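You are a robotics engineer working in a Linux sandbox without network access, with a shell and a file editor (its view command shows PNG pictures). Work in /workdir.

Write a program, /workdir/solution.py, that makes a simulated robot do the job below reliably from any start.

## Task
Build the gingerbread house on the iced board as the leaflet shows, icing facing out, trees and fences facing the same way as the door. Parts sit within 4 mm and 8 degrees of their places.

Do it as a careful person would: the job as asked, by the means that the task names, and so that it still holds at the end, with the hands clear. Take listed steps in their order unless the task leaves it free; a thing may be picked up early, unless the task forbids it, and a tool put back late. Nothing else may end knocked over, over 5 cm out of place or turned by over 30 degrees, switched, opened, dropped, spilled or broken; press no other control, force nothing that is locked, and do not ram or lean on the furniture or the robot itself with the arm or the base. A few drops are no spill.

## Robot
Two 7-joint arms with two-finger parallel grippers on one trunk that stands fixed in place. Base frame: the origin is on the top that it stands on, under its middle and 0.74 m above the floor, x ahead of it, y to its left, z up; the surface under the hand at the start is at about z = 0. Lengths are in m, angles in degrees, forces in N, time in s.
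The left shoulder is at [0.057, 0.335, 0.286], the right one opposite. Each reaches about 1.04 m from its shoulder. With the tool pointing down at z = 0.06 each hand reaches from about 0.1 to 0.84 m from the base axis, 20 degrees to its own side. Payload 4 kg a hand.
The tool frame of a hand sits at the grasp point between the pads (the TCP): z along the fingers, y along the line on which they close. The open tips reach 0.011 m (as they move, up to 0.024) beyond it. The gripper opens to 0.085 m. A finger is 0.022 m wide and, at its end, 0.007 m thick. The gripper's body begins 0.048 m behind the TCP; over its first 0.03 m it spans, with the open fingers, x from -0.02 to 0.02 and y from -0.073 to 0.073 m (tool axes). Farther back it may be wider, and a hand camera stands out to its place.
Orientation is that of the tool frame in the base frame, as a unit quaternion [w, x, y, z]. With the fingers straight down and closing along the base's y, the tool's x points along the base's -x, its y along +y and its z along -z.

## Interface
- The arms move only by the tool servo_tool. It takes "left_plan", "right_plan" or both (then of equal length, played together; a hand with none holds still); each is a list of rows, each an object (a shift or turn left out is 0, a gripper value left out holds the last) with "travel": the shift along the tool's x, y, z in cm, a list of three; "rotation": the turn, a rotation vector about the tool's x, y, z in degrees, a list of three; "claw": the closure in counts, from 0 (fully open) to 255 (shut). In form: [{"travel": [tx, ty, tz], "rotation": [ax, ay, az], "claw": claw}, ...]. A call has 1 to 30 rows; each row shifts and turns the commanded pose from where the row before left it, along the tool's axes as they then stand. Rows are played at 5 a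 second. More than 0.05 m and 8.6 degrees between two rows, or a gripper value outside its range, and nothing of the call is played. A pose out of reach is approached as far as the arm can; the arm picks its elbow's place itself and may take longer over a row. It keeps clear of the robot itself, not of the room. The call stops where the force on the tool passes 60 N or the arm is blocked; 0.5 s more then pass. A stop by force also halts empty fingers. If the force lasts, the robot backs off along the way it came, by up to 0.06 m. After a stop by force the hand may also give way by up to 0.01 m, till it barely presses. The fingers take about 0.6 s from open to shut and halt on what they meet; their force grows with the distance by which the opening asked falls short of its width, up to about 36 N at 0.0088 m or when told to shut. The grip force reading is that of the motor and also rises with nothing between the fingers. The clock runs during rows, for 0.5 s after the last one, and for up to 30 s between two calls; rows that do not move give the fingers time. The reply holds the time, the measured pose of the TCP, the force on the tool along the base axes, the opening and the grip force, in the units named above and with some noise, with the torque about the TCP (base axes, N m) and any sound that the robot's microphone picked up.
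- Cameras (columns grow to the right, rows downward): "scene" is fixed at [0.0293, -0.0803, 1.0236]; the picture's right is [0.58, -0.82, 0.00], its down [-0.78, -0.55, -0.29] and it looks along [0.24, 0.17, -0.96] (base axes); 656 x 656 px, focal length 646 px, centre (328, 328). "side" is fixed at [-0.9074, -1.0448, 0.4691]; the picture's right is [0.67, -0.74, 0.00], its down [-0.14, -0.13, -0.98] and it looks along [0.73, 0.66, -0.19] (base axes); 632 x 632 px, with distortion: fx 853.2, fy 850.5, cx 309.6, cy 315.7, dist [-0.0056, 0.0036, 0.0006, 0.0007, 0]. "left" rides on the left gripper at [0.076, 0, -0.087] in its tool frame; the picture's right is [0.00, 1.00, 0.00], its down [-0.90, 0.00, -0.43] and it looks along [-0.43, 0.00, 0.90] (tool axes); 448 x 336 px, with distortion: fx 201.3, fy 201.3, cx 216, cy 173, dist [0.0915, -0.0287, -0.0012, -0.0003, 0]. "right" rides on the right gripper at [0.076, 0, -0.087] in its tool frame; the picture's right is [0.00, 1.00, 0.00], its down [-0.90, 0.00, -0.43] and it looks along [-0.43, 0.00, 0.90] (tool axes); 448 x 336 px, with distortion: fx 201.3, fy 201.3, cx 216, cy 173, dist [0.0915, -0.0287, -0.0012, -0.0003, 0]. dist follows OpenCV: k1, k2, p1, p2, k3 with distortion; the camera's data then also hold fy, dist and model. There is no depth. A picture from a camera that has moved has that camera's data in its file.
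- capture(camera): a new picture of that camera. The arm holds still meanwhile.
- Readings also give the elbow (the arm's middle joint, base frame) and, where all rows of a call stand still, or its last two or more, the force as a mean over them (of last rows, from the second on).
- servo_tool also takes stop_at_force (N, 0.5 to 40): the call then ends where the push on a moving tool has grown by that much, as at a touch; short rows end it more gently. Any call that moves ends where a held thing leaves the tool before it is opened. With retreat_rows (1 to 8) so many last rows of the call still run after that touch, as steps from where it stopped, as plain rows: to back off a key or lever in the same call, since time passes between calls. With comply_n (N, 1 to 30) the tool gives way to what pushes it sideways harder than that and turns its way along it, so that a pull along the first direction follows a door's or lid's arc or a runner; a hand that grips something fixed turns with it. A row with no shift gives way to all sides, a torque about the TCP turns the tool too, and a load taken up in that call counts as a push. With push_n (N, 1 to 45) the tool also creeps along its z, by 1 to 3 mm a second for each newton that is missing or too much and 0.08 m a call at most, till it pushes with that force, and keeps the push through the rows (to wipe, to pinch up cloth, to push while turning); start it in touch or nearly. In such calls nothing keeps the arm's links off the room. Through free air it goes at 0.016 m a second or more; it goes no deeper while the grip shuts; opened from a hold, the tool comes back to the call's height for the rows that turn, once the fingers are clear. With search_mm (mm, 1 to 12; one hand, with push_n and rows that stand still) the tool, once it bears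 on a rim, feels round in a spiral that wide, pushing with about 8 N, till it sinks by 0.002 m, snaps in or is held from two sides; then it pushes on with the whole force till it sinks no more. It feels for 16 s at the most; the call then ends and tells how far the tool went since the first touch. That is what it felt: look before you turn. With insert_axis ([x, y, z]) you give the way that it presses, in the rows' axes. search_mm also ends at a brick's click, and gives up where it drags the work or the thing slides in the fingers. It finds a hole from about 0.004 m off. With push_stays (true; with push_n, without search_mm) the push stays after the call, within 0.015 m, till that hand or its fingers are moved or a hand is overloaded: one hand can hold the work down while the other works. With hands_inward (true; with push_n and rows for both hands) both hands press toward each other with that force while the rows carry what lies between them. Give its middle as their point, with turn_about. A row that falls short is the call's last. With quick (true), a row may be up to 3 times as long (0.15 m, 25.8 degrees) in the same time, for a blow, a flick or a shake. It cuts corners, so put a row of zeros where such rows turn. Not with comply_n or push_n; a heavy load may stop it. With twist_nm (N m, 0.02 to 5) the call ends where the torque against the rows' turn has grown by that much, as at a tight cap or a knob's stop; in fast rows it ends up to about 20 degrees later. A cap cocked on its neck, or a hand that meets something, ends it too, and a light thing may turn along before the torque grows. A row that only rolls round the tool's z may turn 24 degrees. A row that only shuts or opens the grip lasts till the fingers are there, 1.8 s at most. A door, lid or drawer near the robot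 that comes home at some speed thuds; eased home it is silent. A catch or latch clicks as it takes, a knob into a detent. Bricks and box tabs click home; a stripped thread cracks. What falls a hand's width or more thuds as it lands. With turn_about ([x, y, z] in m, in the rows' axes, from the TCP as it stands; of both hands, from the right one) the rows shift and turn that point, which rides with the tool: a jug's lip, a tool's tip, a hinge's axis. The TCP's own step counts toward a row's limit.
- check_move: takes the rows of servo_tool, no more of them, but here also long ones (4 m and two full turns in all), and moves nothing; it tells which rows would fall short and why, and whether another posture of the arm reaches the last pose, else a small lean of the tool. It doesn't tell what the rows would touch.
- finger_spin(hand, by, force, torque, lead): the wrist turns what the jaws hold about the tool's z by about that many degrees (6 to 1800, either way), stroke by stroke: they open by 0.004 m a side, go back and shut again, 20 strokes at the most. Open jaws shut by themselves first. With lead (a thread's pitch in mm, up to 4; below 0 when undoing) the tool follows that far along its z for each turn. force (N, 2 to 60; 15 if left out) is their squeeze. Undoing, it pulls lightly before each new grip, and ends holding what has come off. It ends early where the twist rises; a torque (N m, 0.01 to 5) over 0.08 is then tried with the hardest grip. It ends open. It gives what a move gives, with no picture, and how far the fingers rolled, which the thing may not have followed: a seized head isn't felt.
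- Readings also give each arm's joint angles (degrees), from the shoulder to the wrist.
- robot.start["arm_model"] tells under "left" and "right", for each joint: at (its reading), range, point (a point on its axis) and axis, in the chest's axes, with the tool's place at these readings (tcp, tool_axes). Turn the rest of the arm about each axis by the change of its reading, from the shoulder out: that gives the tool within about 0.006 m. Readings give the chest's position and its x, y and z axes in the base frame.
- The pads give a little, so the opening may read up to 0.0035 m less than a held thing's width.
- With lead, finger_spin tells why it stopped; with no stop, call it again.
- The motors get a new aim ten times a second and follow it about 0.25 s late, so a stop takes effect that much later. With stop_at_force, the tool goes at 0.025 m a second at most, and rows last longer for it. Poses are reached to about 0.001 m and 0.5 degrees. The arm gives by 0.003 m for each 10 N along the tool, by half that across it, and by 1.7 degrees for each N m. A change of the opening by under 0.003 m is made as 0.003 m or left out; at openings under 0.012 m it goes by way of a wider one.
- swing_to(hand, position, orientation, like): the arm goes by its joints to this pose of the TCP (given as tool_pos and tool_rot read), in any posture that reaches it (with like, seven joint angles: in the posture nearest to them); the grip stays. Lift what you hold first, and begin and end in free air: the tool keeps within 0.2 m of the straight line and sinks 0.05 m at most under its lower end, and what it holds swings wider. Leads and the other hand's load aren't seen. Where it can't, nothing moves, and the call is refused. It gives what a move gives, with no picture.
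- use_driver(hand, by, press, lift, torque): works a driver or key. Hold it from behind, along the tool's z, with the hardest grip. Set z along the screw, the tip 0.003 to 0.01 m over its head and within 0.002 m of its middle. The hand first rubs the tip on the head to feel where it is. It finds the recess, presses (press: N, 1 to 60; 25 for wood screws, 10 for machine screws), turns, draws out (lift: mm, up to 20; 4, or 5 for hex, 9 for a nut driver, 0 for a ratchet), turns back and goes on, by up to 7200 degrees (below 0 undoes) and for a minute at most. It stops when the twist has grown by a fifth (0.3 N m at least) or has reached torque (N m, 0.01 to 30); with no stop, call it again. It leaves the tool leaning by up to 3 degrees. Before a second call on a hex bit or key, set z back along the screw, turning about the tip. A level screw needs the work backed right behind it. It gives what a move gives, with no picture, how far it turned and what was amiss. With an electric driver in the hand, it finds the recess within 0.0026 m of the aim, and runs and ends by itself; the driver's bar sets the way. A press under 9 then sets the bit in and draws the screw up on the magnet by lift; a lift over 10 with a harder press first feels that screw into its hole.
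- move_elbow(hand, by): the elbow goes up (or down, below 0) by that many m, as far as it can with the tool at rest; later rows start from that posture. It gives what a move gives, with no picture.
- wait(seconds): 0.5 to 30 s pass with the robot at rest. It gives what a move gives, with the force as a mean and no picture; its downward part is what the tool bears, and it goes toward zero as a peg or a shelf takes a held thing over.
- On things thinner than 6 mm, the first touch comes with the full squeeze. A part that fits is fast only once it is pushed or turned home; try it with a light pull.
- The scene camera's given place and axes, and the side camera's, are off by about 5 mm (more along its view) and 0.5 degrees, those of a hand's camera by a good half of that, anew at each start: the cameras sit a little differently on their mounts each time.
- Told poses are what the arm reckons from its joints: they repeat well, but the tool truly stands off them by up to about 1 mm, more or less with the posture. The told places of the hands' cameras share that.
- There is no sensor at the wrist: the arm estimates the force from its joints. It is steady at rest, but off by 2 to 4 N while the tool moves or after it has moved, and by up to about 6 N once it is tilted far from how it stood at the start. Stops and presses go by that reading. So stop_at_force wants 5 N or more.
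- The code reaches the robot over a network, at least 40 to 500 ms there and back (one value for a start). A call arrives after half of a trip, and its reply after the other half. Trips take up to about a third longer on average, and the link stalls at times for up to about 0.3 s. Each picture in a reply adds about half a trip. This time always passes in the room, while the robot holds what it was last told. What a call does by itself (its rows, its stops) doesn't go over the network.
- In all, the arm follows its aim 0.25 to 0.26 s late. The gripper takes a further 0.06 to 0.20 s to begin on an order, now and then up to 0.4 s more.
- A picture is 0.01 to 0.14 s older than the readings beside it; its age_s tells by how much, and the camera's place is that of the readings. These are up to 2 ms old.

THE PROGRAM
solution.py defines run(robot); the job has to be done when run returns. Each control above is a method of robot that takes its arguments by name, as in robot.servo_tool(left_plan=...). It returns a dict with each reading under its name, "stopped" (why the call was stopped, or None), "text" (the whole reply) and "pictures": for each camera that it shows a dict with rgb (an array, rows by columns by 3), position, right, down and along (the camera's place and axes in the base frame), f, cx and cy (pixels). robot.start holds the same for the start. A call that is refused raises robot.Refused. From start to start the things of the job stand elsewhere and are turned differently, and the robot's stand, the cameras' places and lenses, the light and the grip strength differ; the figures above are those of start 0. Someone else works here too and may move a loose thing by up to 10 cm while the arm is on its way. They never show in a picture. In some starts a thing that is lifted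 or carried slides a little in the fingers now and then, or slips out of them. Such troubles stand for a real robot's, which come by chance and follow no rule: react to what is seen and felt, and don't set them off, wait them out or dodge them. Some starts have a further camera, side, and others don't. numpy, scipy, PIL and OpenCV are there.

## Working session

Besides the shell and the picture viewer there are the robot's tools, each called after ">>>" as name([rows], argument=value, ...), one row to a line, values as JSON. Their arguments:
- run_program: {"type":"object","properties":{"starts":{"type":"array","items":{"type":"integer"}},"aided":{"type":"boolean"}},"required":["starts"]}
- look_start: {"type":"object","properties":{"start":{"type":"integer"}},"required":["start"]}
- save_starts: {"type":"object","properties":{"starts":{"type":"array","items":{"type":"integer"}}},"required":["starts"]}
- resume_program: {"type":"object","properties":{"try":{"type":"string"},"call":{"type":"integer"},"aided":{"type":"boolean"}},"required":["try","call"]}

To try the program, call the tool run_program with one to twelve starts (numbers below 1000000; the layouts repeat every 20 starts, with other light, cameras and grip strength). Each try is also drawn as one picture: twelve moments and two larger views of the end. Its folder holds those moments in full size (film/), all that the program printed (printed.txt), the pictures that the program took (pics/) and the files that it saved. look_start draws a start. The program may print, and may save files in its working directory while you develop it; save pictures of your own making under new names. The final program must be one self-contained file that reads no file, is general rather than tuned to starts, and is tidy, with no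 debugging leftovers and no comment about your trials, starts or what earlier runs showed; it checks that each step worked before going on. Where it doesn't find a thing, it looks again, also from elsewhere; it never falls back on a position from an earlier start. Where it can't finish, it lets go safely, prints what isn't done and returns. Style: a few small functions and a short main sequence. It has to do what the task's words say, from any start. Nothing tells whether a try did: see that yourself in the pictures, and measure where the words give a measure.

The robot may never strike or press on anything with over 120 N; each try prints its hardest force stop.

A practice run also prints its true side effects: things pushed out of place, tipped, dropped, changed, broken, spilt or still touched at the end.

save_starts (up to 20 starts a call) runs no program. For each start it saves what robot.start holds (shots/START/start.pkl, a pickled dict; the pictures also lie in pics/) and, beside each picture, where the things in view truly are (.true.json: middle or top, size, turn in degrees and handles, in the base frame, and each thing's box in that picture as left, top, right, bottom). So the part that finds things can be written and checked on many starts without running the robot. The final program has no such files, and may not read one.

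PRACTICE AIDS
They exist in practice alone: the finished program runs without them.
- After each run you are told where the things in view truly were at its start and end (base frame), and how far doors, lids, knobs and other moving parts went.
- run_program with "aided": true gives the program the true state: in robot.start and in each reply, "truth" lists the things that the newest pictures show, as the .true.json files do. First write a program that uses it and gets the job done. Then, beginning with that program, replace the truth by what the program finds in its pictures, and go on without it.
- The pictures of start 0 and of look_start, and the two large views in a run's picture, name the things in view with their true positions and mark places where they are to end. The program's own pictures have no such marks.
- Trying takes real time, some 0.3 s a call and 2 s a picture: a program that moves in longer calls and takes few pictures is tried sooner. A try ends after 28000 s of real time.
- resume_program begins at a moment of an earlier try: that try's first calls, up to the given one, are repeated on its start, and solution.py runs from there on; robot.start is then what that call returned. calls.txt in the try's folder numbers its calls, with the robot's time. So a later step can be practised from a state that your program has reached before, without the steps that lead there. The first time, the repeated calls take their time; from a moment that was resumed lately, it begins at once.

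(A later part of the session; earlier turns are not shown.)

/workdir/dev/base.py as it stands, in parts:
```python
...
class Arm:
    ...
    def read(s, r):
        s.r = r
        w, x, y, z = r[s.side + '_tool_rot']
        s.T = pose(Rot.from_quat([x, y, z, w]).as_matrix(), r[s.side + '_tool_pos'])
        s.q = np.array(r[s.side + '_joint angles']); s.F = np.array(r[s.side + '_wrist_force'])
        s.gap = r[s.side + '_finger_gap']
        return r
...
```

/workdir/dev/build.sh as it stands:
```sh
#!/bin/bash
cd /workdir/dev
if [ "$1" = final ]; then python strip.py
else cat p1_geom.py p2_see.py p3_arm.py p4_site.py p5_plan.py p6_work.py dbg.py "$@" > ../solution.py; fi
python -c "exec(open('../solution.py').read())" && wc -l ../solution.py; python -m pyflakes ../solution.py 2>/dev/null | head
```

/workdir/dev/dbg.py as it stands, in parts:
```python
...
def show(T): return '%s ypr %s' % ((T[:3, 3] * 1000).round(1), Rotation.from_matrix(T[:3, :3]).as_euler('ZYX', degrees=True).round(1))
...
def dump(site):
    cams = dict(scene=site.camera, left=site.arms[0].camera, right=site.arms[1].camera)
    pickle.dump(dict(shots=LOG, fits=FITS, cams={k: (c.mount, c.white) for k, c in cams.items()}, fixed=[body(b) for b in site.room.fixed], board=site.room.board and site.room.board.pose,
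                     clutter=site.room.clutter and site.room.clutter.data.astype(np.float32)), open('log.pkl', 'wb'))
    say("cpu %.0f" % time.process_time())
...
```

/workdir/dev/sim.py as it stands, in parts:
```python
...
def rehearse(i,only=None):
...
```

>>> run_program(starts=[186,188,189,190,191,192,193,194])

```text
start 186: the program ran to its end; ended at 1452 s after 696 calls; force stops 0; side effects: none; picture: runs/081_start186/film.png
truly, at the start (base frame, m): iced board middle [0.4, -0.019, 0.009], turned -88.0 degrees; door gable middle [0.468, 0.196, 0.059], turned -94.0 degrees; window gable middle [0.478, 0.336, 0.059], turned -94.0 degrees; gingerbread wall middle [0.418, 0.34, 0.038], turned -94.0 degrees; biscuit tree middle [0.39, -0.171, 0.041], turned -83.0 degrees; biscuit fence middle [0.334, -0.206, 0.025], turned -83.0 degrees; gingerbread wall middle [0.408, 0.2, 0.038], turned -94.0 degrees; biscuit tree middle [0.4, -0.246, 0.041], turned -83.0 degrees; biscuit fence middle [0.347, -0.305, 0.025], turned -83.0 degrees; red lollipop middle [0.515, -0.367, 0.008], turned -70.0 degrees; roof slab middle [0.208, 0.293, 0.012], turned 158.0 degrees; roof slab middle [0.275, 0.15, 0.012], turned -93.0 degrees; biscuit chimney middle [0.224, -0.209, 0.019], turned 50.0 degrees; biscuit rack middle [0.37, -0.252, 0.009], turned -83.0 degrees; gingerbread leaflet middle [0.628, 0.01, 0.133], turned -90.0 degrees; biscuit rack middle [0.443, 0.268, 0.009], turned -94.0 degrees
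truly, at the end (base frame, m): iced board middle [0.4, -0.019, 0.009], turned -88.0 degrees; door gable middle [0.39, -0.019, 0.059], turned -88.0 degrees; window gable middle [0.48, -0.017, 0.059], turned 92.0 degrees; gingerbread wall middle [0.437, -0.06, 0.038], turned 2.0 degrees; biscuit tree middle [0.346, 0.045, 0.041], turned -88.0 degrees; biscuit fence middle [0.304, 0.03, 0.025], turned -88.0 degrees; gingerbread wall middle [0.434, 0.024, 0.038], turned -178.0 degrees; biscuit tree middle [0.35, -0.087, 0.041], turned -88.0 degrees; biscuit fence middle [0.308, -0.074, 0.025], turned -88.0 degrees; red lollipop middle [0.35, -0.046, 0.04], turned 62.0 degrees; roof slab middle [0.436, -0.052, 0.098], turned 91.0 degrees; roof slab middle [0.434, 0.017, 0.098], turned -89.0 degrees; biscuit chimney middle [0.437, -0.018, 0.128], turned 91.0 degrees; piston rod middle [0.275, -0.54, 0.05], turned -90.0 degrees; star disc middle [0.275, -0.468, 0.033], turned -90.0 degrees; parts holder middle [0.275, -0.5, 0.016], turned -90.0 degrees
 316 #135 p42   !! right None ['right hand out of reach, approached as far as the arm can: row 6 (row 6: the a
 600 #259 p71   !! right stopped in row 8 (right hand): the force on the tool changed by as much as was asked;
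 600 #259 p71   FELT 1.3 piece z 0.1 [273.4 150.2  18.6] ypr [ -3.  -14.7 179.9]
 724 #330 p81   !! right stopped in row 6 (right hand): the force on the tool changed by as much as was asked;
 724 #330 p81   FELT 1.3 piece z -0.1 [207.2 293.3  16.3] ypr [ 67.6  -0.1 179.9]
1452 #696 p165 cpu 153
The house is built.

start 188: the program ran to its end; ended at 1260 s after 674 calls; force stops 0; side effects: none; picture: runs/081_start188/film.png
truly, at the start (base frame, m): iced board middle [0.362, -0.119, 0.009], turned -89.0 degrees; door gable middle [0.464, 0.089, 0.059], turned -91.0 degrees; window gable middle [0.466, 0.229, 0.059], turned -91.0 degrees; gingerbread wall middle [0.406, 0.23, 0.038], turned -91.0 degrees; biscuit tree middle [0.415, -0.282, 0.041], turned -90.0 degrees; biscuit fence middle [0.355, -0.31, 0.025], turned -90.0 degrees; gingerbread wall middle [0.404, 0.09, 0.038], turned -91.0 degrees; biscuit tree middle [0.415, -0.358, 0.041], turned -90.0 degrees; biscuit fence middle [0.355, -0.41, 0.025], turned -90.0 degrees; red lollipop middle [0.195, -0.311, 0.008], turned -103.0 degrees; roof slab middle [0.185, 0.227, 0.012], turned -18.0 degrees; roof slab middle [0.134, 0.051, 0.012], turned 63.0 degrees; biscuit chimney middle [0.484, -0.28, 0.019], turned -174.0 degrees; biscuit rack middle [0.385, -0.36, 0.009], turned -90.0 degrees; gingerbread leaflet middle [0.617, -0.173, 0.133], turned -91.0 degrees; biscuit rack middle [0.435, 0.16, 0.009], turned -91.0 degrees
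truly, at the end (base frame, m): iced board middle [0.362, -0.119, 0.009], turned -89.0 degrees; door gable middle [0.352, -0.119, 0.059], turned -89.0 degrees; window gable middle [0.442, -0.118, 0.059], turned 91.0 degrees; gingerbread wall middle [0.398, -0.16, 0.038], turned 1.0 degrees; biscuit tree middle [0.308, -0.055, 0.041], turned -89.0 degrees; biscuit fence middle [0.266, -0.069, 0.025], turned -89.0 degrees; gingerbread wall middle [0.396, -0.077, 0.038], turned -179.0 degrees; biscuit tree middle [0.312, -0.186, 0.041], turned -89.0 degrees; biscuit fence middle [0.27, -0.173, 0.025], turned -89.0 degrees; red lollipop middle [0.311, -0.147, 0.04], turned 73.0 degrees; roof slab middle [0.399, -0.153, 0.098], turned 91.0 degrees; roof slab middle [0.395, -0.084, 0.098], turned 91.0 degrees; biscuit chimney middle [0.396, -0.119, 0.128], turned 91.0 degrees; piston rod middle [0.275, -0.64, 0.05], turned -90.0 degrees; star disc middle [0.275, -0.568, 0.033], turned -90.0 degrees; parts holder middle [0.275, -0.6, 0.016], turned -90.0 degrees
 462 #243 p71   !! left stopped in row 5 (left hand): the force on the tool changed by as much as was asked; t
 462 #243 p71   FELT 1.0 piece z -0.0 [134.1  49.3  17.9] ypr [ -26.9   15.1 -180. ]
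 559 #307 p81   !! right stopped in row 7 (right hand): the force on the tool changed by as much as was asked;
 559 #307 p81   FELT 1.4 piece z -0.2 [185.1 225.2  18.3] ypr [-107.6   14.8 -180. ]
1260 #674 p167 cpu 224
The house is built.

start 189: the program ran to its end; ended at 1180 s after 656 calls; force stops 0; side effects: none; picture: runs/081_start189/film.png
truly, at the start (base frame, m): iced board middle [0.387, -0.13, 0.009], turned -91.0 degrees; door gable middle [0.483, 0.085, 0.059], turned -89.0 degrees; window gable middle [0.479, 0.225, 0.059], turned -89.0 degrees; gingerbread wall middle [0.419, 0.224, 0.038], turned -89.0 degrees; biscuit tree middle [0.472, -0.303, 0.041], turned -91.0 degrees; biscuit fence middle [0.412, -0.33, 0.025], turned -91.0 degrees; gingerbread wall middle [0.423, 0.084, 0.038], turned -89.0 degrees; biscuit tree middle [0.472, -0.379, 0.041], turned -91.0 degrees; biscuit fence middle [0.411, -0.43, 0.025], turned -91.0 degrees; red lollipop middle [0.196, -0.16, 0.008], turned -175.0 degrees; roof slab middle [0.183, 0.214, 0.012], turned 135.0 degrees; roof slab middle [0.244, 0.025, 0.012], turned -83.0 degrees; biscuit chimney middle [0.128, -0.181, 0.019], turned 90.0 degrees; gingerbread leaflet middle [0.629, -0.13, 0.133], turned -90.0 degrees; biscuit rack middle [0.441, -0.38, 0.009], turned -91.0 degrees; biscuit rack middle [0.451, 0.154, 0.009], turned -89.0 degrees
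truly, at the end (base frame, m): iced board middle [0.387, -0.13, 0.009], turned -91.0 degrees; door gable middle [0.377, -0.129, 0.059], turned -91.0 degrees; window gable middle [0.467, -0.131, 0.059], turned 89.0 degrees; gingerbread wall middle [0.422, -0.172, 0.038], turned -1.0 degrees; biscuit tree middle [0.335, -0.063, 0.041], turned -91.0 degrees; biscuit fence middle [0.294, -0.076, 0.025], turned -91.0 degrees; gingerbread wall middle [0.423, -0.089, 0.038], turned 179.0 degrees; biscuit tree middle [0.334, -0.195, 0.041], turned -91.0 degrees; biscuit fence middle [0.292, -0.181, 0.025], turned -91.0 degrees; red lollipop middle [0.334, -0.155, 0.04], turned 45.0 degrees; roof slab middle [0.422, -0.165, 0.098], turned -91.0 degrees; roof slab middle [0.422, -0.096, 0.098], turned -91.0 degrees; biscuit chimney middle [0.422, -0.13, 0.128], turned 89.0 degrees; piston rod middle [0.275, -0.64, 0.05], turned -90.0 degrees; star disc middle [0.275, -0.568, 0.033], turned -90.0 degrees; parts holder middle [0.275, -0.6, 0.016], turned -90.0 degrees
 468 #249 p71   !! right stopped in row 7 (right hand): the force on the tool changed by as much as was asked;
 468 #249 p71   FELT 0.9 piece z 0.4 [243.8  24.9  15.9] ypr [  7.3   0.  180. ]
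 578 #318 p81   !! right stopped in row 8 (right hand): the force on the tool changed by as much as was asked;
 578 #318 p81   FELT 0.5 piece z 0.3 [183.5 214.5  15.9] ypr [ 44.8  -0.1 180. ]
1180 #656 p165 cpu 133
The house is built.

start 190: the program ran to its end; ended at 1347 s after 794 calls; force stops 0; side effects: none; picture: runs/081_start190/film.png
truly, at the start (base frame, m): iced board middle [0.404, 0.02, 0.009], turned -90.0 degrees; door gable middle [0.453, 0.205, 0.059], turned -91.0 degrees; window gable middle [0.456, 0.345, 0.059], turned -91.0 degrees; gingerbread wall middle [0.396, 0.347, 0.038], turned -91.0 degrees; biscuit tree middle [0.405, -0.136, 0.041], turned -104.0 degrees; biscuit fence middle [0.34, -0.148, 0.025], turned -104.0 degrees; gingerbread wall middle [0.393, 0.207, 0.038], turned -91.0 degrees; biscuit tree middle [0.386, -0.209, 0.041], turned -104.0 degrees; biscuit fence middle [0.315, -0.245, 0.025], turned -104.0 degrees; red lollipop middle [0.349, -0.359, 0.008], turned -11.0 degrees; roof slab middle [0.226, 0.352, 0.012], turned -136.0 degrees; roof slab middle [0.134, 0.179, 0.012], turned -106.0 degrees; biscuit chimney middle [0.475, -0.339, 0.019], turned 5.0 degrees; biscuit rack middle [0.424, 0.276, 0.009], turned -91.0 degrees; gingerbread leaflet middle [0.629, 0.02, 0.133], turned -90.0 degrees; biscuit rack middle [0.357, -0.204, 0.009], turned -104.0 degrees
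truly, at the end (base frame, m): iced board middle [0.404, 0.02, 0.009], turned -90.0 degrees; door gable middle [0.393, 0.02, 0.059], turned -90.0 degrees; window gable middle [0.484, 0.02, 0.059], turned 90.0 degrees; gingerbread wall middle [0.439, -0.022, 0.038], turned 0.0 degrees; biscuit tree middle [0.351, 0.085, 0.041], turned -90.0 degrees; biscuit fence middle [0.31, 0.072, 0.025], turned -90.0 degrees; gingerbread wall middle [0.438, 0.061, 0.038], turned 180.0 degrees; biscuit tree middle [0.352, -0.046, 0.041], turned -90.0 degrees; biscuit fence middle [0.31, -0.032, 0.025], turned -90.0 degrees; red lollipop middle [0.352, -0.006, 0.04], turned 60.0 degrees; roof slab middle [0.439, -0.014, 0.098], turned -90.0 degrees; roof slab middle [0.438, 0.055, 0.098], turned -90.0 degrees; biscuit chimney middle [0.441, 0.02, 0.128], turned 90.0 degrees; piston rod middle [0.275, -0.49, 0.05], turned -90.0 degrees; white piston middle [0.275, -0.73, 0.014], turned -90.0 degrees; press foot middle [0.365, -0.62, 0.013], turned -90.0 degrees
 471 #257 p71   !! left stopped in row 6 (left hand): the force on the tool changed by as much as was asked; t
 471 #257 p71   FELT 0.5 piece z 0.6 [137.7 179.1  19.2] ypr [-16.   29.9 179.9]
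 565 #322 p81   !! right stopped in row 11 (right hand): the force on the tool changed by as much as was asked
 565 #322 p81   FELT 0.8 piece z 0.4 [226.9 351.8  18.4] ypr [-45.9  15.1 180. ]
1347 #794 p205 cpu 199
The house is built.

start 191: the program ran to its end; ended at 1374 s after 680 calls; force stops 0; side effects: none; picture: runs/081_start191/film.png
truly, at the start (base frame, m): iced board middle [0.335, 0.025, 0.009], turned -94.0 degrees; door gable middle [0.446, 0.223, 0.059], turned -99.0 degrees; window gable middle [0.468, 0.362, 0.059], turned -99.0 degrees; gingerbread wall middle [0.409, 0.371, 0.038], turned -99.0 degrees; biscuit tree middle [0.329, -0.149, 0.041], turned -87.0 degrees; biscuit fence middle [0.271, -0.181, 0.025], turned -87.0 degrees; gingerbread wall middle [0.387, 0.233, 0.038], turned -99.0 degrees; biscuit tree middle [0.333, -0.225, 0.041], turned -87.0 degrees; biscuit fence middle [0.277, -0.281, 0.025], turned -87.0 degrees; red lollipop middle [0.421, -0.211, 0.008], turned -136.0 degrees; roof slab middle [0.26, 0.366, 0.012], turned 78.0 degrees; roof slab middle [0.238, 0.244, 0.012], turned -113.0 degrees; biscuit chimney middle [0.103, -0.048, 0.019], turned -30.0 degrees; biscuit rack middle [0.428, 0.297, 0.009], turned -99.0 degrees; gingerbread leaflet middle [0.616, 0.04, 0.133], turned -91.0 degrees; biscuit rack middle [0.304, -0.229, 0.009], turned -87.0 degrees
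truly, at the end (base frame, m): iced board middle [0.335, 0.025, 0.009], turned -94.0 degrees; door gable middle [0.324, 0.026, 0.059], turned -94.0 degrees; window gable middle [0.415, 0.019, 0.059], turned 86.0 degrees; gingerbread wall middle [0.366, -0.019, 0.038], turned -4.0 degrees; biscuit tree middle [0.287, 0.095, 0.041], turned -94.0 degrees; biscuit fence middle [0.244, 0.083, 0.025], turned -94.0 degrees; gingerbread wall middle [0.372, 0.064, 0.038], turned 176.0 degrees; biscuit tree middle [0.278, -0.038, 0.041], turned -94.0 degrees; biscuit fence middle [0.238, -0.02, 0.025], turned -94.0 degrees; red lollipop middle [0.281, 0.002, 0.04], turned 56.0 degrees; roof slab middle [0.368, -0.012, 0.098], turned -94.0 degrees; roof slab middle [0.371, 0.057, 0.098], turned -94.0 degrees; biscuit chimney middle [0.37, 0.022, 0.128], turned -94.0 degrees; piston rod middle [0.275, -0.49, 0.05], turned -90.0 degrees; white piston middle [0.275, -0.73, 0.014], turned -90.0 degrees; press foot middle [0.365, -0.62, 0.013], turned -90.0 degrees
 369 #170 p48   !! right stopped in row 4 (right hand): the force on the tool changed by as much as was asked;
 551 #261 p75   !! left stopped in row 7 (left hand): the force on the tool changed by as much as was asked; t
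 551 #261 p75   FELT 0.7 piece z 0.6 [238.7 243.8  18.2] ypr [-23.2  15.1 179.9]
 664 #323 p85   !! left stopped in row 6 (left hand): the force on the tool changed by as much as was asked; t
 664 #323 p85   FELT 0.4 piece z 0.7 [262.4 366.1  19.5] ypr [168.3 -30.  179.9]
1374 #680 p169 cpu 149
The house is built.

start 192: the program ran to its end; ended at 1287 s after 679 calls; force stops 0; side effects: none; picture: runs/081_start192/film.png
truly, at the start (base frame, m): iced board middle [0.29, 0.116, 0.009], turned -85.0 degrees; door gable middle [0.41, 0.31, 0.059], turned -90.0 degrees; window gable middle [0.41, 0.45, 0.059], turned -90.0 degrees; gingerbread wall middle [0.35, 0.45, 0.038], turned -90.0 degrees; biscuit tree middle [0.295, -0.061, 0.041], turned -100.0 degrees; biscuit fence middle [0.231, -0.079, 0.025], turned -100.0 degrees; gingerbread wall middle [0.35, 0.31, 0.038], turned -90.0 degrees; biscuit tree middle [0.282, -0.136, 0.041], turned -100.0 degrees; biscuit fence middle [0.214, -0.177, 0.025], turned -100.0 degrees; red lollipop middle [0.091, -0.003, 0.008], turned -165.0 degrees; roof slab middle [0.084, 0.474, 0.012], turned 154.0 degrees; roof slab middle [0.251, 0.278, 0.012], turned -85.0 degrees; biscuit chimney middle [0.137, -0.137, 0.019], turned 9.0 degrees; gingerbread leaflet middle [0.553, 0.067, 0.133], turned -90.0 degrees; biscuit rack middle [0.38, 0.38, 0.009], turned -90.0 degrees; biscuit rack middle [0.252, -0.133, 0.009], turned -100.0 degrees
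truly, at the end (base frame, m): iced board middle [0.29, 0.116, 0.009], turned -85.0 degrees; door gable middle [0.28, 0.115, 0.059], turned -85.0 degrees; window gable middle [0.37, 0.123, 0.059], turned 95.0 degrees; gingerbread wall middle [0.329, 0.077, 0.038], turned 5.0 degrees; biscuit tree middle [0.233, 0.177, 0.041], turned -85.0 degrees; biscuit fence middle [0.192, 0.159, 0.025], turned -85.0 degrees; gingerbread wall middle [0.321, 0.161, 0.038], turned -175.0 degrees; biscuit tree middle [0.245, 0.045, 0.041], turned -85.0 degrees; biscuit fence middle [0.201, 0.056, 0.025], turned -85.0 degrees; red lollipop middle [0.24, 0.085, 0.04], turned 155.0 degrees; roof slab middle [0.328, 0.085, 0.098], turned -85.0 degrees; roof slab middle [0.323, 0.153, 0.098], turned -85.0 degrees; biscuit chimney middle [0.326, 0.119, 0.128], turned 95.0 degrees; white piston middle [0.225, -0.63, 0.014], turned -90.0 degrees; press foot middle [0.315, -0.52, 0.013], turned -90.0 degrees; piston rod middle [0.225, -0.39, 0.05], turned -90.0 degrees
 504 #247 p71   !! left stopped in row 7 (left hand): the force on the tool changed by as much as was asked; t
 504 #247 p71   FELT 0.9 piece z 0.6 [253.2 277.   18.5] ypr [  5.3  15.  179.8]
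 594 #311 p81   !! left stopped in row 6 (left hand): the force on the tool changed by as much as was asked; t
 594 #311 p81   FELT 1.1 piece z 0.4 [ 85.4 476.   19.8] ypr [ 63.8  30.  180. ]
1287 #679 p169 cpu 288
The house is built.

start 193: the program ran to its end; ended at 1679 s after 779 calls; force stops 0; side effects: none; picture: runs/081_start193/film.png
truly, at the start (base frame, m): iced board middle [0.333, -0.031, 0.009], turned -85.0 degrees; door gable middle [0.474, 0.164, 0.059], turned -95.0 degrees; window gable middle [0.485, 0.304, 0.059], turned -95.0 degrees; gingerbread wall middle [0.425, 0.309, 0.038], turned -95.0 degrees; biscuit tree middle [0.432, -0.224, 0.041], turned -83.0 degrees; biscuit fence middle [0.376, -0.259, 0.025], turned -83.0 degrees; gingerbread wall middle [0.414, 0.169, 0.038], turned -95.0 degrees; biscuit tree middle [0.442, -0.299, 0.041], turned -83.0 degrees; biscuit fence middle [0.389, -0.358, 0.025], turned -83.0 degrees; red lollipop middle [0.175, -0.178, 0.008], turned -103.0 degrees; roof slab middle [0.301, 0.328, 0.012], turned 115.0 degrees; roof slab middle [0.274, 0.176, 0.012], turned -111.0 degrees; biscuit chimney middle [0.21, -0.35, 0.019], turned 93.0 degrees; biscuit rack middle [0.449, 0.237, 0.009], turned -95.0 degrees; gingerbread leaflet middle [0.629, -0.03, 0.133], turned -90.0 degrees; biscuit rack middle [0.412, -0.305, 0.009], turned -83.0 degrees
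truly, at the end (base frame, m): iced board middle [0.333, -0.031, 0.009], turned -85.0 degrees; door gable middle [0.323, -0.031, 0.059], turned -85.0 degrees; window gable middle [0.413, -0.024, 0.059], turned 95.0 degrees; gingerbread wall middle [0.372, -0.069, 0.038], turned 5.0 degrees; biscuit tree middle [0.276, 0.031, 0.041], turned -85.0 degrees; biscuit fence middle [0.236, 0.014, 0.025], turned -85.0 degrees; gingerbread wall middle [0.365, 0.014, 0.038], turned -175.0 degrees; biscuit tree middle [0.287, -0.1, 0.041], turned -85.0 degrees; biscuit fence middle [0.244, -0.09, 0.025], turned -85.0 degrees; red lollipop middle [0.284, -0.061, 0.04], turned 50.0 degrees; roof slab middle [0.372, -0.061, 0.098], turned -85.0 degrees; roof slab middle [0.366, 0.007, 0.098], turned -85.0 degrees; biscuit chimney middle [0.369, -0.027, 0.128], turned 95.0 degrees; piston rod middle [0.275, -0.54, 0.05], turned -90.0 degrees; star disc middle [0.275, -0.468, 0.033], turned -90.0 degrees; parts holder middle [0.275, -0.5, 0.016], turned -90.0 degrees
left roof slab: the roof slab is not where it was
 689 #307 p88   !! right stopped in row 8 (right hand): the force on the tool changed by as much as was asked;
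 689 #307 p88   FELT 0.5 piece z 0.4 [179.6 209.4  15.9] ypr [ -21.4   -0.1 -180. ]
 811 #376 p98   !! right stopped in row 10 (right hand): the force on the tool changed by as much as was asked
 811 #376 p98   FELT 0.3 piece z 0.6 [300.2 326.5  18.2] ypr [  24.5  -15.  -179.8]
lollipop: the lollipop does not stay in its place
1679 #779 p200 cpu 253
The house is built.

start 194: the program ran to its end; ended at 1500 s after 770 calls; force stops 0; side effects: none; picture: runs/081_start194/film.png
truly, at the start (base frame, m): iced board middle [0.326, 0.029, 0.009], turned -92.0 degrees; door gable middle [0.429, 0.234, 0.059], turned -86.0 degrees; window gable middle [0.418, 0.374, 0.059], turned -86.0 degrees; gingerbread wall middle [0.359, 0.369, 0.038], turned -86.0 degrees; biscuit tree middle [0.359, -0.165, 0.041], turned -91.0 degrees; biscuit fence middle [0.298, -0.193, 0.025], turned -91.0 degrees; gingerbread wall middle [0.369, 0.229, 0.038], turned -86.0 degrees; biscuit tree middle [0.358, -0.241, 0.041], turned -91.0 degrees; biscuit fence middle [0.297, -0.293, 0.025], turned -91.0 degrees; red lollipop middle [0.101, -0.151, 0.008], turned -95.0 degrees; roof slab middle [0.215, 0.366, 0.012], turned -98.0 degrees; roof slab middle [0.154, 0.215, 0.012], turned -84.0 degrees; biscuit chimney middle [0.12, 0.089, 0.019], turned 106.0 degrees; gingerbread leaflet middle [0.577, -0.068, 0.133], turned -91.0 degrees; biscuit rack middle [0.394, 0.301, 0.009], turned -86.0 degrees; biscuit rack middle [0.328, -0.243, 0.009], turned -91.0 degrees
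truly, at the end (base frame, m): iced board middle [0.326, 0.029, 0.009], turned -92.0 degrees; door gable middle [0.316, 0.03, 0.059], turned -92.0 degrees; window gable middle [0.406, 0.027, 0.059], turned 88.0 degrees; gingerbread wall middle [0.36, -0.013, 0.038], turned -1.0 degrees; biscuit tree middle [0.275, 0.096, 0.041], turned -91.0 degrees; biscuit fence middle [0.233, 0.085, 0.025], turned -92.0 degrees; gingerbread wall middle [0.362, 0.07, 0.038], turned 179.0 degrees; biscuit tree middle [0.272, -0.036, 0.041], turned -91.0 degrees; biscuit fence middle [0.23, -0.019, 0.025], turned -92.0 degrees; red lollipop middle [0.273, 0.004, 0.04], turned 60.0 degrees; roof slab middle [0.36, -0.006, 0.098], turned 88.0 degrees; roof slab middle [0.362, 0.063, 0.098], turned 88.0 degrees; biscuit chimney middle [0.361, 0.028, 0.128], turned 88.0 degrees; piston rod middle [0.225, -0.49, 0.05], turned -90.0 degrees; press foot middle [0.315, -0.62, 0.013], turned -90.0 degrees; white piston middle [0.225, -0.73, 0.014], turned -90.0 degrees
 474 #244 p71   !! right stopped in row 8 (right hand): the force on the tool changed by as much as was asked;
 474 #244 p71   FELT 0.3 piece z 0.6 [155.  216.   18.2] ypr [  5.7  15.2 179.9]
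 572 #307 p81   !! left stopped in row 7 (left hand): the force on the tool changed by as much as was asked; t
 572 #307 p81   FELT -0.1 piece z 0.8 [217.7 365.5  19.1] ypr [ -8.3  30.  179.9]
1004 #539 p128   !! left stopped (left hand): the held thing left the tool; the commanded pose is now the meas
lollipop: the left arm was stopped: stopped (left hand): the held thing left the tool; the commanded pose is now the measured one
1500 #770 p184 cpu 318
The house is built.
```

```bash
cd /workdir; cat dev/o1.txt; grep -c "" dev/p?_*.py; grep -n "is_at" dev/p?_*.py | head; grep -h "ADRIFT\|out of reach\|REFUSED\|AMISS\|TROUBLE" runs/081*/say.txt | cut -c1-260; echo; grep -n "out of reach" -B8 -A8 runs/081_start186/say.txt | cut -c1-200
```

```text
 2 ga:l0.2 ga:l1.4 wa:r1.2 wa:l2.0 ro:r2.2 ro:r5.8 ch:l0.9 tr:l2.8 tr:l6.1 lo:l7.5x2(383s) fe:l3.5 fe:l6.1 park [True, True] 474s
 3 ga:l0.2 ga:l0.9 wa:r0.7 wa:l1.2 ro:r2.5 ro:r4.6 ch:l0.5 tr:r2.3 tr:r3.0 lo:r5.6 fe:l2.7(25s) fe:l4.0 park [True, True] 103s
 4 ga:l0.3 ga:l1.2 wa:r0.4 wa:l1.8 ro:r2.4 ro:r5.1 ch:l2.4 tr:r2.4 tr:r3.0 lo:r4.7x2(36s) fe:l2.7(21s) fe:l4.5(27s) park [True, True] 145s
 5 ga:l0.2 ga:l0.9 wa:r0.5 wa:l1.1 ro:r2.4 ro:r4.2 ch:l0.4 tr:l2.5 tr:l2.8 lo:r4.5 fe:l2.6 fe:l4.1 park [True, True] 78s
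 7 ga:r0.3 ga:l1.1 wa:r0.5 wa:l1.9 ro:r3.6 ro:l6.4 ch:l1.6 tr:r2.3 tr:l2.6 lo:r5.2 fe:l2.7(21s) fe:l3.6(31s) park [True, True] 129s
 8 ga:l0.2 ga:l1.0 wa:r0.5 wa:l1.1 ro:l2.8 ro:r4.3 ch:r1.7 tr:r2.4(20s) tr:r3.6 lo:l4.9x2(239s) fe:<<no hand can get a close look x0>>(20s) fe:<<no hand can get a close look x0>> park [np.True_, False] 366s
 9 ga:l0.2 ga:l1.0 wa:r0.5 wa:l1.0 ro:r2.2 ro:r4.1 ch:l0.7 tr:r2.3(23s) tr:r3.2(22s) lo:r5.7 fe:r3.1 fe:r4.5 park [True, True] 136s
13 ga:l0.3 ga:l0.9 wa:r0.5 wa:l1.2 ro:r2.3 ro:r4.6 ch:l2.8 tr:r2.3 tr:r3.2 lo:r5.8x2(75s) fe:r3.1 fe:r4.5 park [True, True] 174s
14 ga:l0.3 ga:l1.0 wa:r0.7 wa:l1.6 ro:r3.6 ro:l6.2 ch:r0.5 tr:r2.4 tr:l2.8 lo:r5.1x2(91s) fe:l3.0 fe:l3.9 park [True, True] 168s
15 ga:l0.2 ga:l1.1 wa:r0.5 wa:l1.7 ro:r2.1 ro:r4.3 ch:l2.4 tr:l2.6 tr:r4.0 lo:l7.3(22s) fe:l3.2 fe:l5.7 park [True, True] 99s
16 ga:l0.2 ga:l0.9 wa:r0.5 wa:l1.2 ro:r2.4 ro:r4.7 ch:l0.8 tr:r2.2 tr:r2.7 lo:l5.3 fe:r2.5 fe:r3.9 park [True, True] 92s
17 ga:l1.0 ga:l0.4 wa:l1.0 wa:r1.8 ro:r3.0 ro:r4.2 ch:r0.9 tr:l3.1 tr:l3.7 lo:r6.8x2(196s) fe:l3.1 fe:l4.5 park [True, True] 265s
18 ga:l0.2 ga:l1.0 wa:r0.5 wa:l1.1 ro:l2.4 ro:r4.5 ch:l3.1 tr:r2.4 tr:r3.4 lo:r5.3 fe:r3.2 fe:r4.7 park [True, True] 71s
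19 ga:l0.2 ga:l0.9 wa:r0.5 wa:l1.2 ro:r2.5 ro:r5.3 ch:l0.5 tr:r2.3 tr:r2.8 lo:r5.9 fe:l2.5 fe:l4.0 park [True, True] 87s
dev/p1_geom.py:358
dev/p2_see.py:351
dev/p3_arm.py:448
dev/p4_site.py:261
dev/p5_plan.py:259
dev/p6_work.py:362
dev/p3_arm.py:258:        self.aim = goals[-1] if self.is_at(goals[-1], 0.01) else self.tool
dev/p3_arm.py:262:    def is_at(self, pose, within=0.005):
dev/p3_arm.py:406:        if not self.is_at(stops[0][0], 0.008):
dev/p3_arm.py:417:        return self.is_at(goal)
dev/p3_arm.py:444:        return self.is_at(goals[0], 0.02) or self.go_to_any(goals)
dev/p6_work.py:49:    if arm.glide(above @ grasp, grasp, stop_at_force=9) or not arm.is_at(grasp):
 316 #135 p42   !! right None ['right hand out of reach, approached as far as the arm can: row 6 (row 6: the arm would meet the other arm; short by 0.024 m and 0.0 degrees)']
 944 #529 p128 REFUSED 26 [ 108.3   28.5   51.3  117.3   -4.    67.5 -138. ] [ 91.  34.  20. 121.  40.  62.  33.]
1256 #739 p193   AMISS [] ['chimney']
 516 #248 p71 TROUBLE the roof slab is not where it was
1349 #635 p157 TROUBLE the lollipop does not stay in its place
1004 #539 p128 TROUBLE the left arm was stopped: stopped (left hand): the held thing left the tool; the commanded pose is now the measured one
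1246 #632 p147 REFUSED 6 [ 28.   39.4 -18.9  74.8  17.3  92.1 132. ] [ 66.  56. -31.  57.  25. 105. 164.]
1248 #634 p147 REFUSED 3 [ 47.7  47.7 -23.7  65.7  20.4  98.5 148.6] [ 66.  56. -31.  57.  25. 105. 164.]
1249 #636 p147 REFUSED 2 [ 53.5  50.7 -26.9  62.8  22.4 100.6 153.5] [ 66.  56. -31.  57.  25. 105. 164.]
1250 #638 p147 REFUSED 1 [ 59.5  53.8 -30.   59.7  24.2 103.1 158.5] [ 66.  56. -31.  57.  25. 105. 164.]

78- 307 #130 p40     at [-0.6  0.3  0.5] ypr [-0.  -0.1 -0. ] F [2.5, -1.0, 1.4] grip 2.7
79- 310 #131 p40     [open] [0.2 0.3 0.4] ypr [0.1 0.1 0.1] F=[2.7, -0.9, 1.8] gap=12.7 grip=0.0
80- 311 #134 p42   board [-0.1 -0.1 -0. ] ypr [ 0.  0. -0.] [('311/311', '[-0.   0.  -0.1] ypr [-0.   0.  -0.1]'), ('213/213', '[-0.3 -0.7 -0.5] ypr [-0.   0.1  0. ]')]
81- 311 #134 p42   regard gable [-0.2 -0.3 -0.8] ypr [-0.1  0.3 -0.3] 203/206 
82- 311 #134 p42   PLACED window gable 0.8 mm 0.4 deg [-0.9 -0.2 -0.2] ypr [-0.1  0.2 -0.4]
83- 311 #134 p42   PLACED window gable 0.8 mm 0.4 deg [-0.9 -0.2 -0.2] ypr [-0.1  0.2 -0.4]
84- 311 #134 p42   TRUE 
85- 311 #134 p42 STEP left wall
86: 316 #135 p42   !! right None ['right hand out of reach, approached as far as the arm can: row 6 (row 6: the arm would meet the other arm; short by 0.024 m and 0.0 degrees)']
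87- 344 #144 p43   refit wall [-1.   1.  -0.2] ypr [-0.3 -0.  -0.1] 119/148 
88- 344 #144 p43   face True icing 0.32 red 0.00
89- 344 #144 p43   PLACED left wall 179.1 mm 84.2 deg [  19.6 -178.     0.1] ypr [84.2 -0.1  0.1]
90- 344 #144 p43   plan right cost 6.6 tilt 0 [-0.  -0.  60.9] ypr [-180.    0. -180.] [57. 54.  1. 57. -1. 69. 30.] [ 39.  36.  -7.  86.   5.  58. -20.]
91- 377 #154 p44   refit wall [-0.4  0.   0. ] ypr [ 0. -0. -0.] 78/79 
92- 380 #155 p44     [around] [-0.1  0.4  0.6] ypr [ 0.  -0.  -0.1] F=[-1.1, -1.3, 0.8] gap=22.8 grip=0.1
93- 384 #158 p44     pinch 0.0006666666666666666 0.0067 3.0
94- 384 #158 p44     [shut] [-0.   0.4  0.1] ypr [ 0.   0.1 -0.2] F=[-1.2, -1.3, 0.8] gap=6.7 grip=3.0
```

```bash
cd /workdir; for s in 193 194; do echo == $s; sed -n '/STEP lollipop/,/STEP left fence/p' runs/081_start$s/say.txt | grep -v "board \[" | cut -c1-190; done
```

```text
== 193
1158 #565 p143 STEP lollipop
1180 #574 p144   refit lollipop [0.1 0.8 1.4] ypr [ 0.  -0.  -0.5] 66/66 
1180 #574 p144   PLACED lollipop [-129.83 -111.86  -51.97]
1180 #574 p144   plan left cost 0.8 tilt 1 [56.4  0.  21.7] ypr [-180.  -82.  180.] [ 80.  44.   1.  91.   0.  47. -67.] [75. 45.  0. 87. -0. 48. 46.]
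1230 #583 p145   refit lollipop [ 0.  -1.  -1.6] ypr [ 0.  -0.  -0.3] 65/66 
1233 #584 p145     [around] [ 0.1  0.6 -0.2] ypr [ 0.3 -0.   0.1] F=[0.3, 0.9, 1.2] gap=37.5 grip=0.1
1234 #585 p145     [shut] [-0.1  0.5  0.1] ypr [ 0.3 -0.   0.1] F=[0.4, 0.8, 1.3] gap=21.5 grip=17.0
1236 #586 p145     [lifted] [ 0.3  1.3 -0.1] ypr [ 0.3 -0.   0.1] F=[1.3, -1.1, -0.8] gap=21.5 grip=17.4
1252 #591 p145     [open] [ 0.3 -0.6  0.2] ypr [-0.  -0.1  0.1] F=[0.4, 0.2, -0.2] gap=33.3 grip=0.1
1274 #600 p146   refit lollipop [ 0.1  1.5 -1.8] ypr [-0.   0.  -0.4] 66/66 
1274 #600 p146   plan right cost 5.4 tilt 29 [43.   0.  51.5] ypr [180. -53. 180.] [ 20.  47. -47. 122.  35.  61. 147.] [ 98.  46.  17. 109.  34.  64.  31.]
1301 #605 p147   refit lollipop [-0.2  1.1  0.7] ypr [ 0.   0.  -0.2] 66/66 
1304 #606 p147     [around] [ 0.1 -0.2  0. ] ypr [-0.1  0.2  0.2] F=[0.4, -1.8, 0.8] gap=37.5 grip=0.1
1305 #607 p147     [shut] [ 0.2 -0.3 -0.2] ypr [-0.1  0.2  0.2] F=[0.5, -1.8, 0.9] gap=22.0 grip=16.8
1307 #608 p147     [lifted] [ 0.4 -0.4  0.3] ypr [-0.1  0.2  0.2] F=[0.7, -0.1, 2.1] gap=22.0 grip=16.3
1320 #611 p147     [entry] [-0.1  0.3  0.5] ypr [0.  0.2 0. ] F=[-2.5, -1.1, -0.7] gap=22.0 grip=17.6
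1332 #616 p147   watch [-0.02 -0.15  0.11] [ 52.  66. -27.  42.  10. 100. 106.]
1332 #618 p149   regard lollipop [ 0.4 -0.9 -0. ] ypr [-0.   0.2 -1.1] 73/94 
1332 #618 p149     at [-1.1 -1.8 39.6] ypr [ 0.   0.4 -1.1] F [-2.5, -1.1, -0.7] grip 17.6
1335 #621 p151   regard lollipop [ 0.4  0.3 -0.2] ypr [0.  0.1 0.7] 65/84 
1335 #621 p151     at [ 1.1  0.5 17.6] ypr [0.1 0.1 0.5] F [-2.3, 1.3, 1.2] grip 17.7
1340 #625 p151     [poised] [0.7 0.6 0.1] ypr [-0.1 -0.1 -0. ] F=[-2.6, -0.7, 1.0] gap=22.0 grip=17.5
1342 #626 p151     [in] [0.2 0.7 0.3] ypr [-0.1 -0.1 -0. ] F=[-3.0, -0.1, 0.6] gap=22.0 grip=17.3
1342 #628 p153   slid? 39/69 50/66 [ 0.1 -0.2  0.8] ypr [-0.1 12.3 -0.2]
1342 #628 p153   regard lollipop [ 0.1 -0.2  0.8] ypr [-0.1 12.3 -0.2] 50/66 
1342 #628 p153     at [0.2 0.  9. ] ypr [ 0.1 12.2 -0.3] F [-3.0, -0.1, 0.6] grip 17.3
1345 #629 p153     [seated] [-0.   0.8  0.4] ypr [-0.1 -0.1 -0. ] F=[-2.7, -0.8, 1.9] gap=22.0 grip=17.2
1345 #631 p155   regard lollipop [-0.9  0.5  0.7] ypr [-0.1  0.4  0.6] 43/48 
1345 #631 p155     at [-0.4  0.5  1.2] ypr [ 0.  12.6  0.4] F [-2.7, -0.8, 1.9] grip 17.2
1347 #632 p155     [open] [0.  0.6 0.5] ypr [-0.1 -0.1 -0. ] F=[-2.7, -1.0, 0.8] gap=34.5 grip=0.1
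1349 #635 p157   regard lollipop [-1.   0.  -0.4] ypr [-0.2 -0.6  0.5] 53/69 
1349 #635 p157   LEAN [10.33 -0.35 56.69]
1349 #635 p157   PLACED lollipop [ 7.67 -6.93 -0.31]
1349 #635 p157   PLACED lollipop [ 7.67 -6.93 -0.31]
1349 #635 p157 TROUBLE the lollipop does not stay in its place
1466 #681 p172   found fence [ 388.9 -358.6    6.2] ypr [97.5 -0.1 -0. ] 0.90 
1466 #681 p172   found fence [ 376.2 -259.4    6.3] ypr [96.9 -0.  -0. ] 0.84 
1466 #681 p172   found lollipop [282.8 -60.3   8.3] ypr [0.8 0.4 0.7] 0.45 
1480 #684 p173   refit lollipop [ 0.3  0.6 -0. ] ypr [-0. -0. -0.] 25/32 
1480 #684 p173   PLACED lollipop [-0.1   0.31  1.59]
1480 #684 p173   TRUE 
1480 #684 p173 STEP left fence
== 194
 920 #519 p126 STEP lollipop
 942 #526 p127   refit lollipop [-0.  -0.4  0.7] ypr [ 0.   0.  -0.2] 66/66 
 942 #526 p127   PLACED lollipop [-195.68 -154.3   -51.52]
 942 #526 p127   plan left cost 0.8 tilt 1 [56.4 -0.  20.7] ypr [180. -82. 180.] [ 88.  40.   0.  99.  -0.  40. -83.] [ 79.  39.   0. 100.  -0.  40.  42.]
 992 #534 p128   refit lollipop [ 0.2  0.2 -1.4] ypr [-0.   0.  -0.1] 66/66 
 995 #535 p128     [around] [ 0.6 -0.5  0.1] ypr [0.1 0.  0.2] F=[0.7, 1.6, 0.2] gap=37.6 grip=0.1
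 997 #536 p128     [shut] [ 0.6 -0.5  0. ] ypr [0.1 0.  0.2] F=[0.7, 1.8, 0.3] gap=21.6 grip=37.1
 998 #537 p128     [lifted] [ 0.2 -0.2 -0. ] ypr [0.1 0.1 0.2] F=[-0.1, 0.7, -1.1] gap=21.6 grip=37.1
1004 #539 p128   !! left stopped (left hand): the held thing left the tool; the commanded pose is now the measured one ['heard: thud, thud']
1004 #539 p128 TROUBLE the left arm was stopped: stopped (left hand): the held thing left the tool; the commanded pose is now the measured one
1088 #590 p143   found fence [ 296.2 -291.8    6.3] ypr [-90.4  -0.   -0. ] 0.94 
1088 #590 p143   found fence [ 297.8 -192.     6.4] ypr [89.3  0.   0. ] 0.83 
1088 #590 p143   found lollipop [ 194.9 -236.     3.2] ypr [130.   82.   -1.8] 1.00 
1124 #593 p144   refit lollipop [-0.2 -0.1 -0.6] ypr [0. 0. 0.] 66/66 
1124 #593 p144   PLACED lollipop [-115.51 -199.48  -52.77]
1124 #593 p144   plan left cost 0.5 tilt 0 [56.4  0.  21.9] ypr [ 180.  -82. -180.] [ 80.  45.   0.  86.  -0.  48. -31.] [75. 45.  0. 87. -0. 48. 46.]
1172 #601 p145   refit lollipop [-0.5 -0.9 -0.3] ypr [ 0. -0.  0.] 66/66 
1174 #602 p145     [around] [-0.3 -0.6 -0. ] ypr [-0.1 -0.3  0. ] F=[0.4, 1.5, 0.4] gap=38.1 grip=0.1
1176 #603 p145     [shut] [-0.2 -0.6 -0.5] ypr [-0.1 -0.3  0. ] F=[-0.1, 1.2, 0.0] gap=21.6 grip=37.1
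1178 #604 p145     [lifted] [0.1 0.2 0. ] ypr [-0.1 -0.1 -0. ] F=[0.0, 0.2, -1.8] gap=21.6 grip=39.3
1189 #609 p145     [open] [-0.3  0.1 -0.5] ypr [-0.  -0.   0.2] F=[0.4, 1.4, 1.7] gap=33.7 grip=0.2
1209 #617 p146   refit lollipop [0.  2.8 0.8] ypr [0. 0. 1.] 66/66 
1209 #617 p146   plan right cost 5.3 tilt 22 [48.   0.  44.6] ypr [-180.  -60. -180.] [ 19.  41. -46. 128.  35.  52. 147.] [92. 53. -2. 99. 48. 79. 23.]
1220 #622 p147   refit lollipop [0.1 0.7 0.2] ypr [-0.   0.   0.5] 66/66 
1223 #623 p147     [around] [ 0.8 -0.  -0.1] ypr [-0.3  0.2  0.2] F=[0.7, -0.1, -0.5] gap=37.6 grip=0.0
1224 #624 p147     [shut] [ 0.7  0.  -0.1] ypr [ 0.3  0.2 -0. ] F=[0.6, 0.1, -0.1] gap=21.6 grip=37.5
1226 #625 p147     [lifted] [ 0.4 -0.4 -0.4] ypr [ 0.2 -0.1 -0. ] F=[0.8, 0.2, -1.0] gap=21.6 grip=37.6
1239 #628 p147     [entry] [ 0.2 -0.1  0.4] ypr [ 0.  -0.2 -0.1] F=[0.1, 0.1, 1.1] gap=21.6 grip=37.5
1246 #632 p147 REFUSED 6 [ 28.   39.4 -18.9  74.8  17.3  92.1 132. ] [ 66.  56. -31.  57.  25. 105. 164.]
1248 #634 p147 REFUSED 3 [ 47.7  47.7 -23.7  65.7  20.4  98.5 148.6] [ 66.  56. -31.  57.  25. 105. 164.]
1249 #636 p147 REFUSED 2 [ 53.5  50.7 -26.9  62.8  22.4 100.6 153.5] [ 66.  56. -31.  57.  25. 105. 164.]
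1250 #638 p147 REFUSED 1 [ 59.5  53.8 -30.   59.7  24.2 103.1 158.5] [ 66.  56. -31.  57.  25. 105. 164.]
1266 #640 p147   watch [ 0.04 -0.19  0.11] [  58.   60.  -44.   61.   39.   95. -106.]
1266 #642 p149   regard lollipop [0.2 0.1 0.4] ypr [-0.   0.  -0.1] 80/84 
1266 #642 p149     at [ 2.3 -0.4 40.1] ypr [ 0.  -0.2 -0. ] F [0.1, 0.1, 1.1] grip 37.5
1268 #645 p151   regard lollipop [-0.2 -0.5  0.1] ypr [-0.   0.1 -0.7] 76/83 
1268 #645 p151     at [-0.2  0.1 17.3] ypr [-0.1  0.  -0.7] F [-0.9, 0.2, -0.5] grip 37.4
1270 #647 p151     [poised] [-0.1  0.2  0.1] ypr [-0.1 -0.   0. ] F=[-0.1, 0.3, 1.2] gap=21.6 grip=37.5
1271 #648 p151     [in] [-0.2  0.2  0.2] ypr [-0.  -0.1  0.2] F=[-0.7, -0.6, 0.2] gap=21.6 grip=37.5
1271 #650 p153   regard lollipop [-0.6  0.3 -0.6] ypr [-0.   0.1  0.3] 61/65 
1271 #650 p153     at [-0.3  0.   7.6] ypr [-0.1  0.   0.3] F [-0.7, -0.6, 0.2] grip 37.5
1273 #651 p153     [seated] [0.2 0.4 0.4] ypr [-0.  -0.1  0.2] F=[0.3, 0.1, 1.3] gap=21.6 grip=37.8
1273 #653 p155   regard lollipop [-0.7 -0.  -0.3] ypr [-0.1 -0.1  0.3] 43/49 
1273 #653 p155     at [-1.   0.3 -0.4] ypr [-0.2 -0.1  0.6] F [0.3, 0.1, 1.3] grip 37.8
1274 #654 p155     [open] [-0.   0.4  0.3] ypr [-0.  -0.1  0.2] F=[0.3, 0.1, 1.4] gap=33.7 grip=0.2
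1278 #657 p157   regard lollipop [ 1.8 -0.3 -0.2] ypr [-0.  -0.7 -1. ] 72/83 
1278 #657 p157   LEAN [-0.22  0.21 56.42]
1278 #657 p157   PLACED lollipop [-0.07  0.29 -0.58]
1278 #657 p157   PLACED lollipop [-0.07  0.29 -0.58]
1278 #657 p157   TRUE 
1278 #657 p157 STEP left fence
```

```bash
cd /workdir; printf 'def run(robot):\n    print(robot.start["time"])\n' > solution.py
```

```text
(no output)
```

>>> resume_program(try="081_start189", call=1)

```text
start 189: the program ran to its end; ended at 2 s after 0 calls; force stops 0; side effects: none; picture: runs/082_start189/film.png
truly, at the start (base frame, m): iced board middle [0.387, -0.13, 0.009], turned -91.0 degrees; door gable middle [0.483, 0.085, 0.059], turned -89.0 degrees; window gable middle [0.479, 0.225, 0.059], turned -89.0 degrees; gingerbread wall middle [0.419, 0.224, 0.038], turned -89.0 degrees; biscuit tree middle [0.472, -0.303, 0.041], turned -91.0 degrees; biscuit fence middle [0.412, -0.33, 0.025], turned -91.0 degrees; gingerbread wall middle [0.423, 0.084, 0.038], turned -89.0 degrees; biscuit tree middle [0.472, -0.379, 0.041], turned -91.0 degrees; biscuit fence middle [0.411, -0.43, 0.025], turned -91.0 degrees; red lollipop middle [0.196, -0.16, 0.008], turned -175.0 degrees; roof slab middle [0.183, 0.214, 0.012], turned 135.0 degrees; roof slab middle [0.244, 0.025, 0.012], turned -83.0 degrees; biscuit chimney middle [0.128, -0.181, 0.019], turned 90.0 degrees; gingerbread leaflet middle [0.629, -0.13, 0.133], turned -90.0 degrees; biscuit rack middle [0.441, -0.38, 0.009], turned -91.0 degrees; biscuit rack middle [0.451, 0.154, 0.009], turned -89.0 degrees
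truly, at the end (base frame, m): iced board middle [0.387, -0.13, 0.009], turned -91.0 degrees; door gable middle [0.483, 0.085, 0.059], turned -89.0 degrees; window gable middle [0.479, 0.225, 0.059], turned -89.0 degrees; gingerbread wall middle [0.419, 0.224, 0.038], turned -89.0 degrees; biscuit tree middle [0.472, -0.303, 0.041], turned -91.0 degrees; biscuit fence middle [0.412, -0.33, 0.025], turned -91.0 degrees; gingerbread wall middle [0.423, 0.084, 0.038], turned -89.0 degrees; biscuit tree middle [0.472, -0.379, 0.041], turned -91.0 degrees; biscuit fence middle [0.411, -0.43, 0.025], turned -91.0 degrees; red lollipop middle [0.196, -0.16, 0.008], turned -175.0 degrees; roof slab middle [0.183, 0.214, 0.012], turned 135.0 degrees; roof slab middle [0.244, 0.025, 0.012], turned -83.0 degrees; biscuit chimney middle [0.128, -0.181, 0.019], turned 90.0 degrees; gingerbread leaflet middle [0.629, -0.13, 0.133], turned -90.0 degrees; biscuit rack middle [0.441, -0.38, 0.009], turned -91.0 degrees; biscuit rack middle [0.451, 0.154, 0.009], turned -89.0 degrees
1.9
```

```bash
cd /workdir/dev; ./build.sh final; python unused.py
```

```text
1985 ../solution.py
long plans 29
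unused def run
unused local rim eye
attrs set, never read []
undefined []
1985 lines; over 130: 0 over 120: 39 max 130
```

```bash
cd /workdir/dev; export OMP_NUM_THREADS=1 OPENBLAS_NUM_THREADS=1; cat > t81.py <<'E'
__name__='x'
exec(open('sim.py').read())
_co=carry_out
def carry_out(site,step,piece=None):
    _co(site,step,piece)
    if step.name=='lollipop':
        pickle.dump([(a.q,a.tool,a.gap) for a in site.arms],open('dead8.pkl','wb'))
        for a in site.arms: print(a.side,a.q.round(),show(a.tool),a.gap)
site=rehearse(8,[7,8,9])
E
V=1 timeout 570 python t81.py 2>&1 | tail -22 | cut -c1-200
```

```text
  plan right cost 3.5 tilt 8 [-7.79  0.   68.39] ypr [180.   8. 180.] [-29.  26. -23. 118.   3.  40.  96.] [-34.  25. -48. 137.  -6.  22.  86.]
  watch [-0.19 -0.01  0.05] [ 88.  45. -12.  88.  45.  73.  -3.]
    at [-1.97  0.   40.02] ypr [-0. 13.  0.] F 0 grip 0.1
    at [-1.97  0.   19.02] ypr [ 0. 13. -0.] F 0 grip 0.1
    at [0. 0. 6.] ypr [ 0.  0. -0.] F 0 grip 0.1
    at [-0.  -0.   0.2] ypr [ 0.  0. -0.] F 0 grip 0.1
  PLACED right tree 0.2 mm 0.0 deg [-0.  -0.   0.2] ypr [-0.  0. -0.]
  PLACED right tree 0.2 mm 0.0 deg [-0.  -0.   0.2] ypr [-0.  0. -0.]
  PLACED lollipop [-137.79 -158.94  -52.  ]
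  plan left cost 3.8 tilt 0 [17.45  0.   22.35] ypr [-180.  -82. -180.] [ 77.  61.   1.  50.  -1.  69. -63.] [ 74.  63.   1.  47.  -1.  71. -13.]
  plan left cost 4.9 tilt 22 [47.75  0.   45.13] ypr [-180.  -60. -180.] [ 81.  46.   6.  91.   6.  23. -23.] [ 97.  48.   6. 114.  89.  54.  20.]
  watch [ 0.05 -0.12  0.09] [ 26.  18.  28. 130. -57.  46. -64.]
    at [ 0. -0. 40.] ypr [ 0.  0. -0.] F 0 grip 0.0
    at [ 0.  0. 18.] ypr [ 0.  0. -0.] F 0 grip 0.0
    at [0. 0. 8.] ypr [ 0.  0. -0.] F 0 grip 0.0
    at [0.  0.  0.2] ypr [0. 0. 0.] F 0 grip 0.0
  LEAN [-0.   0.  57.2]
  PLACED lollipop [-0.   0.   0.2]
  PLACED lollipop [-0.   0.   0.2]
left [100.  52.   5. 115.  88.  55.  16.] [ 271.62 -137.22   84.44] ypr [166.  60. 180.] 0.034
right [ 26.  18.  28. 130. -57.  46. -64.] [ 376.27 -157.84  157.08] ypr [-111.59   28.78  173.11] 0.085
 8 ga:- ga:- wa:- wa:- ro:- ro:- ch:- tr:r2.4 tr:r3.5 lo:l4.9x2(83s) fe:- fe:- park [True, False] 107s
```

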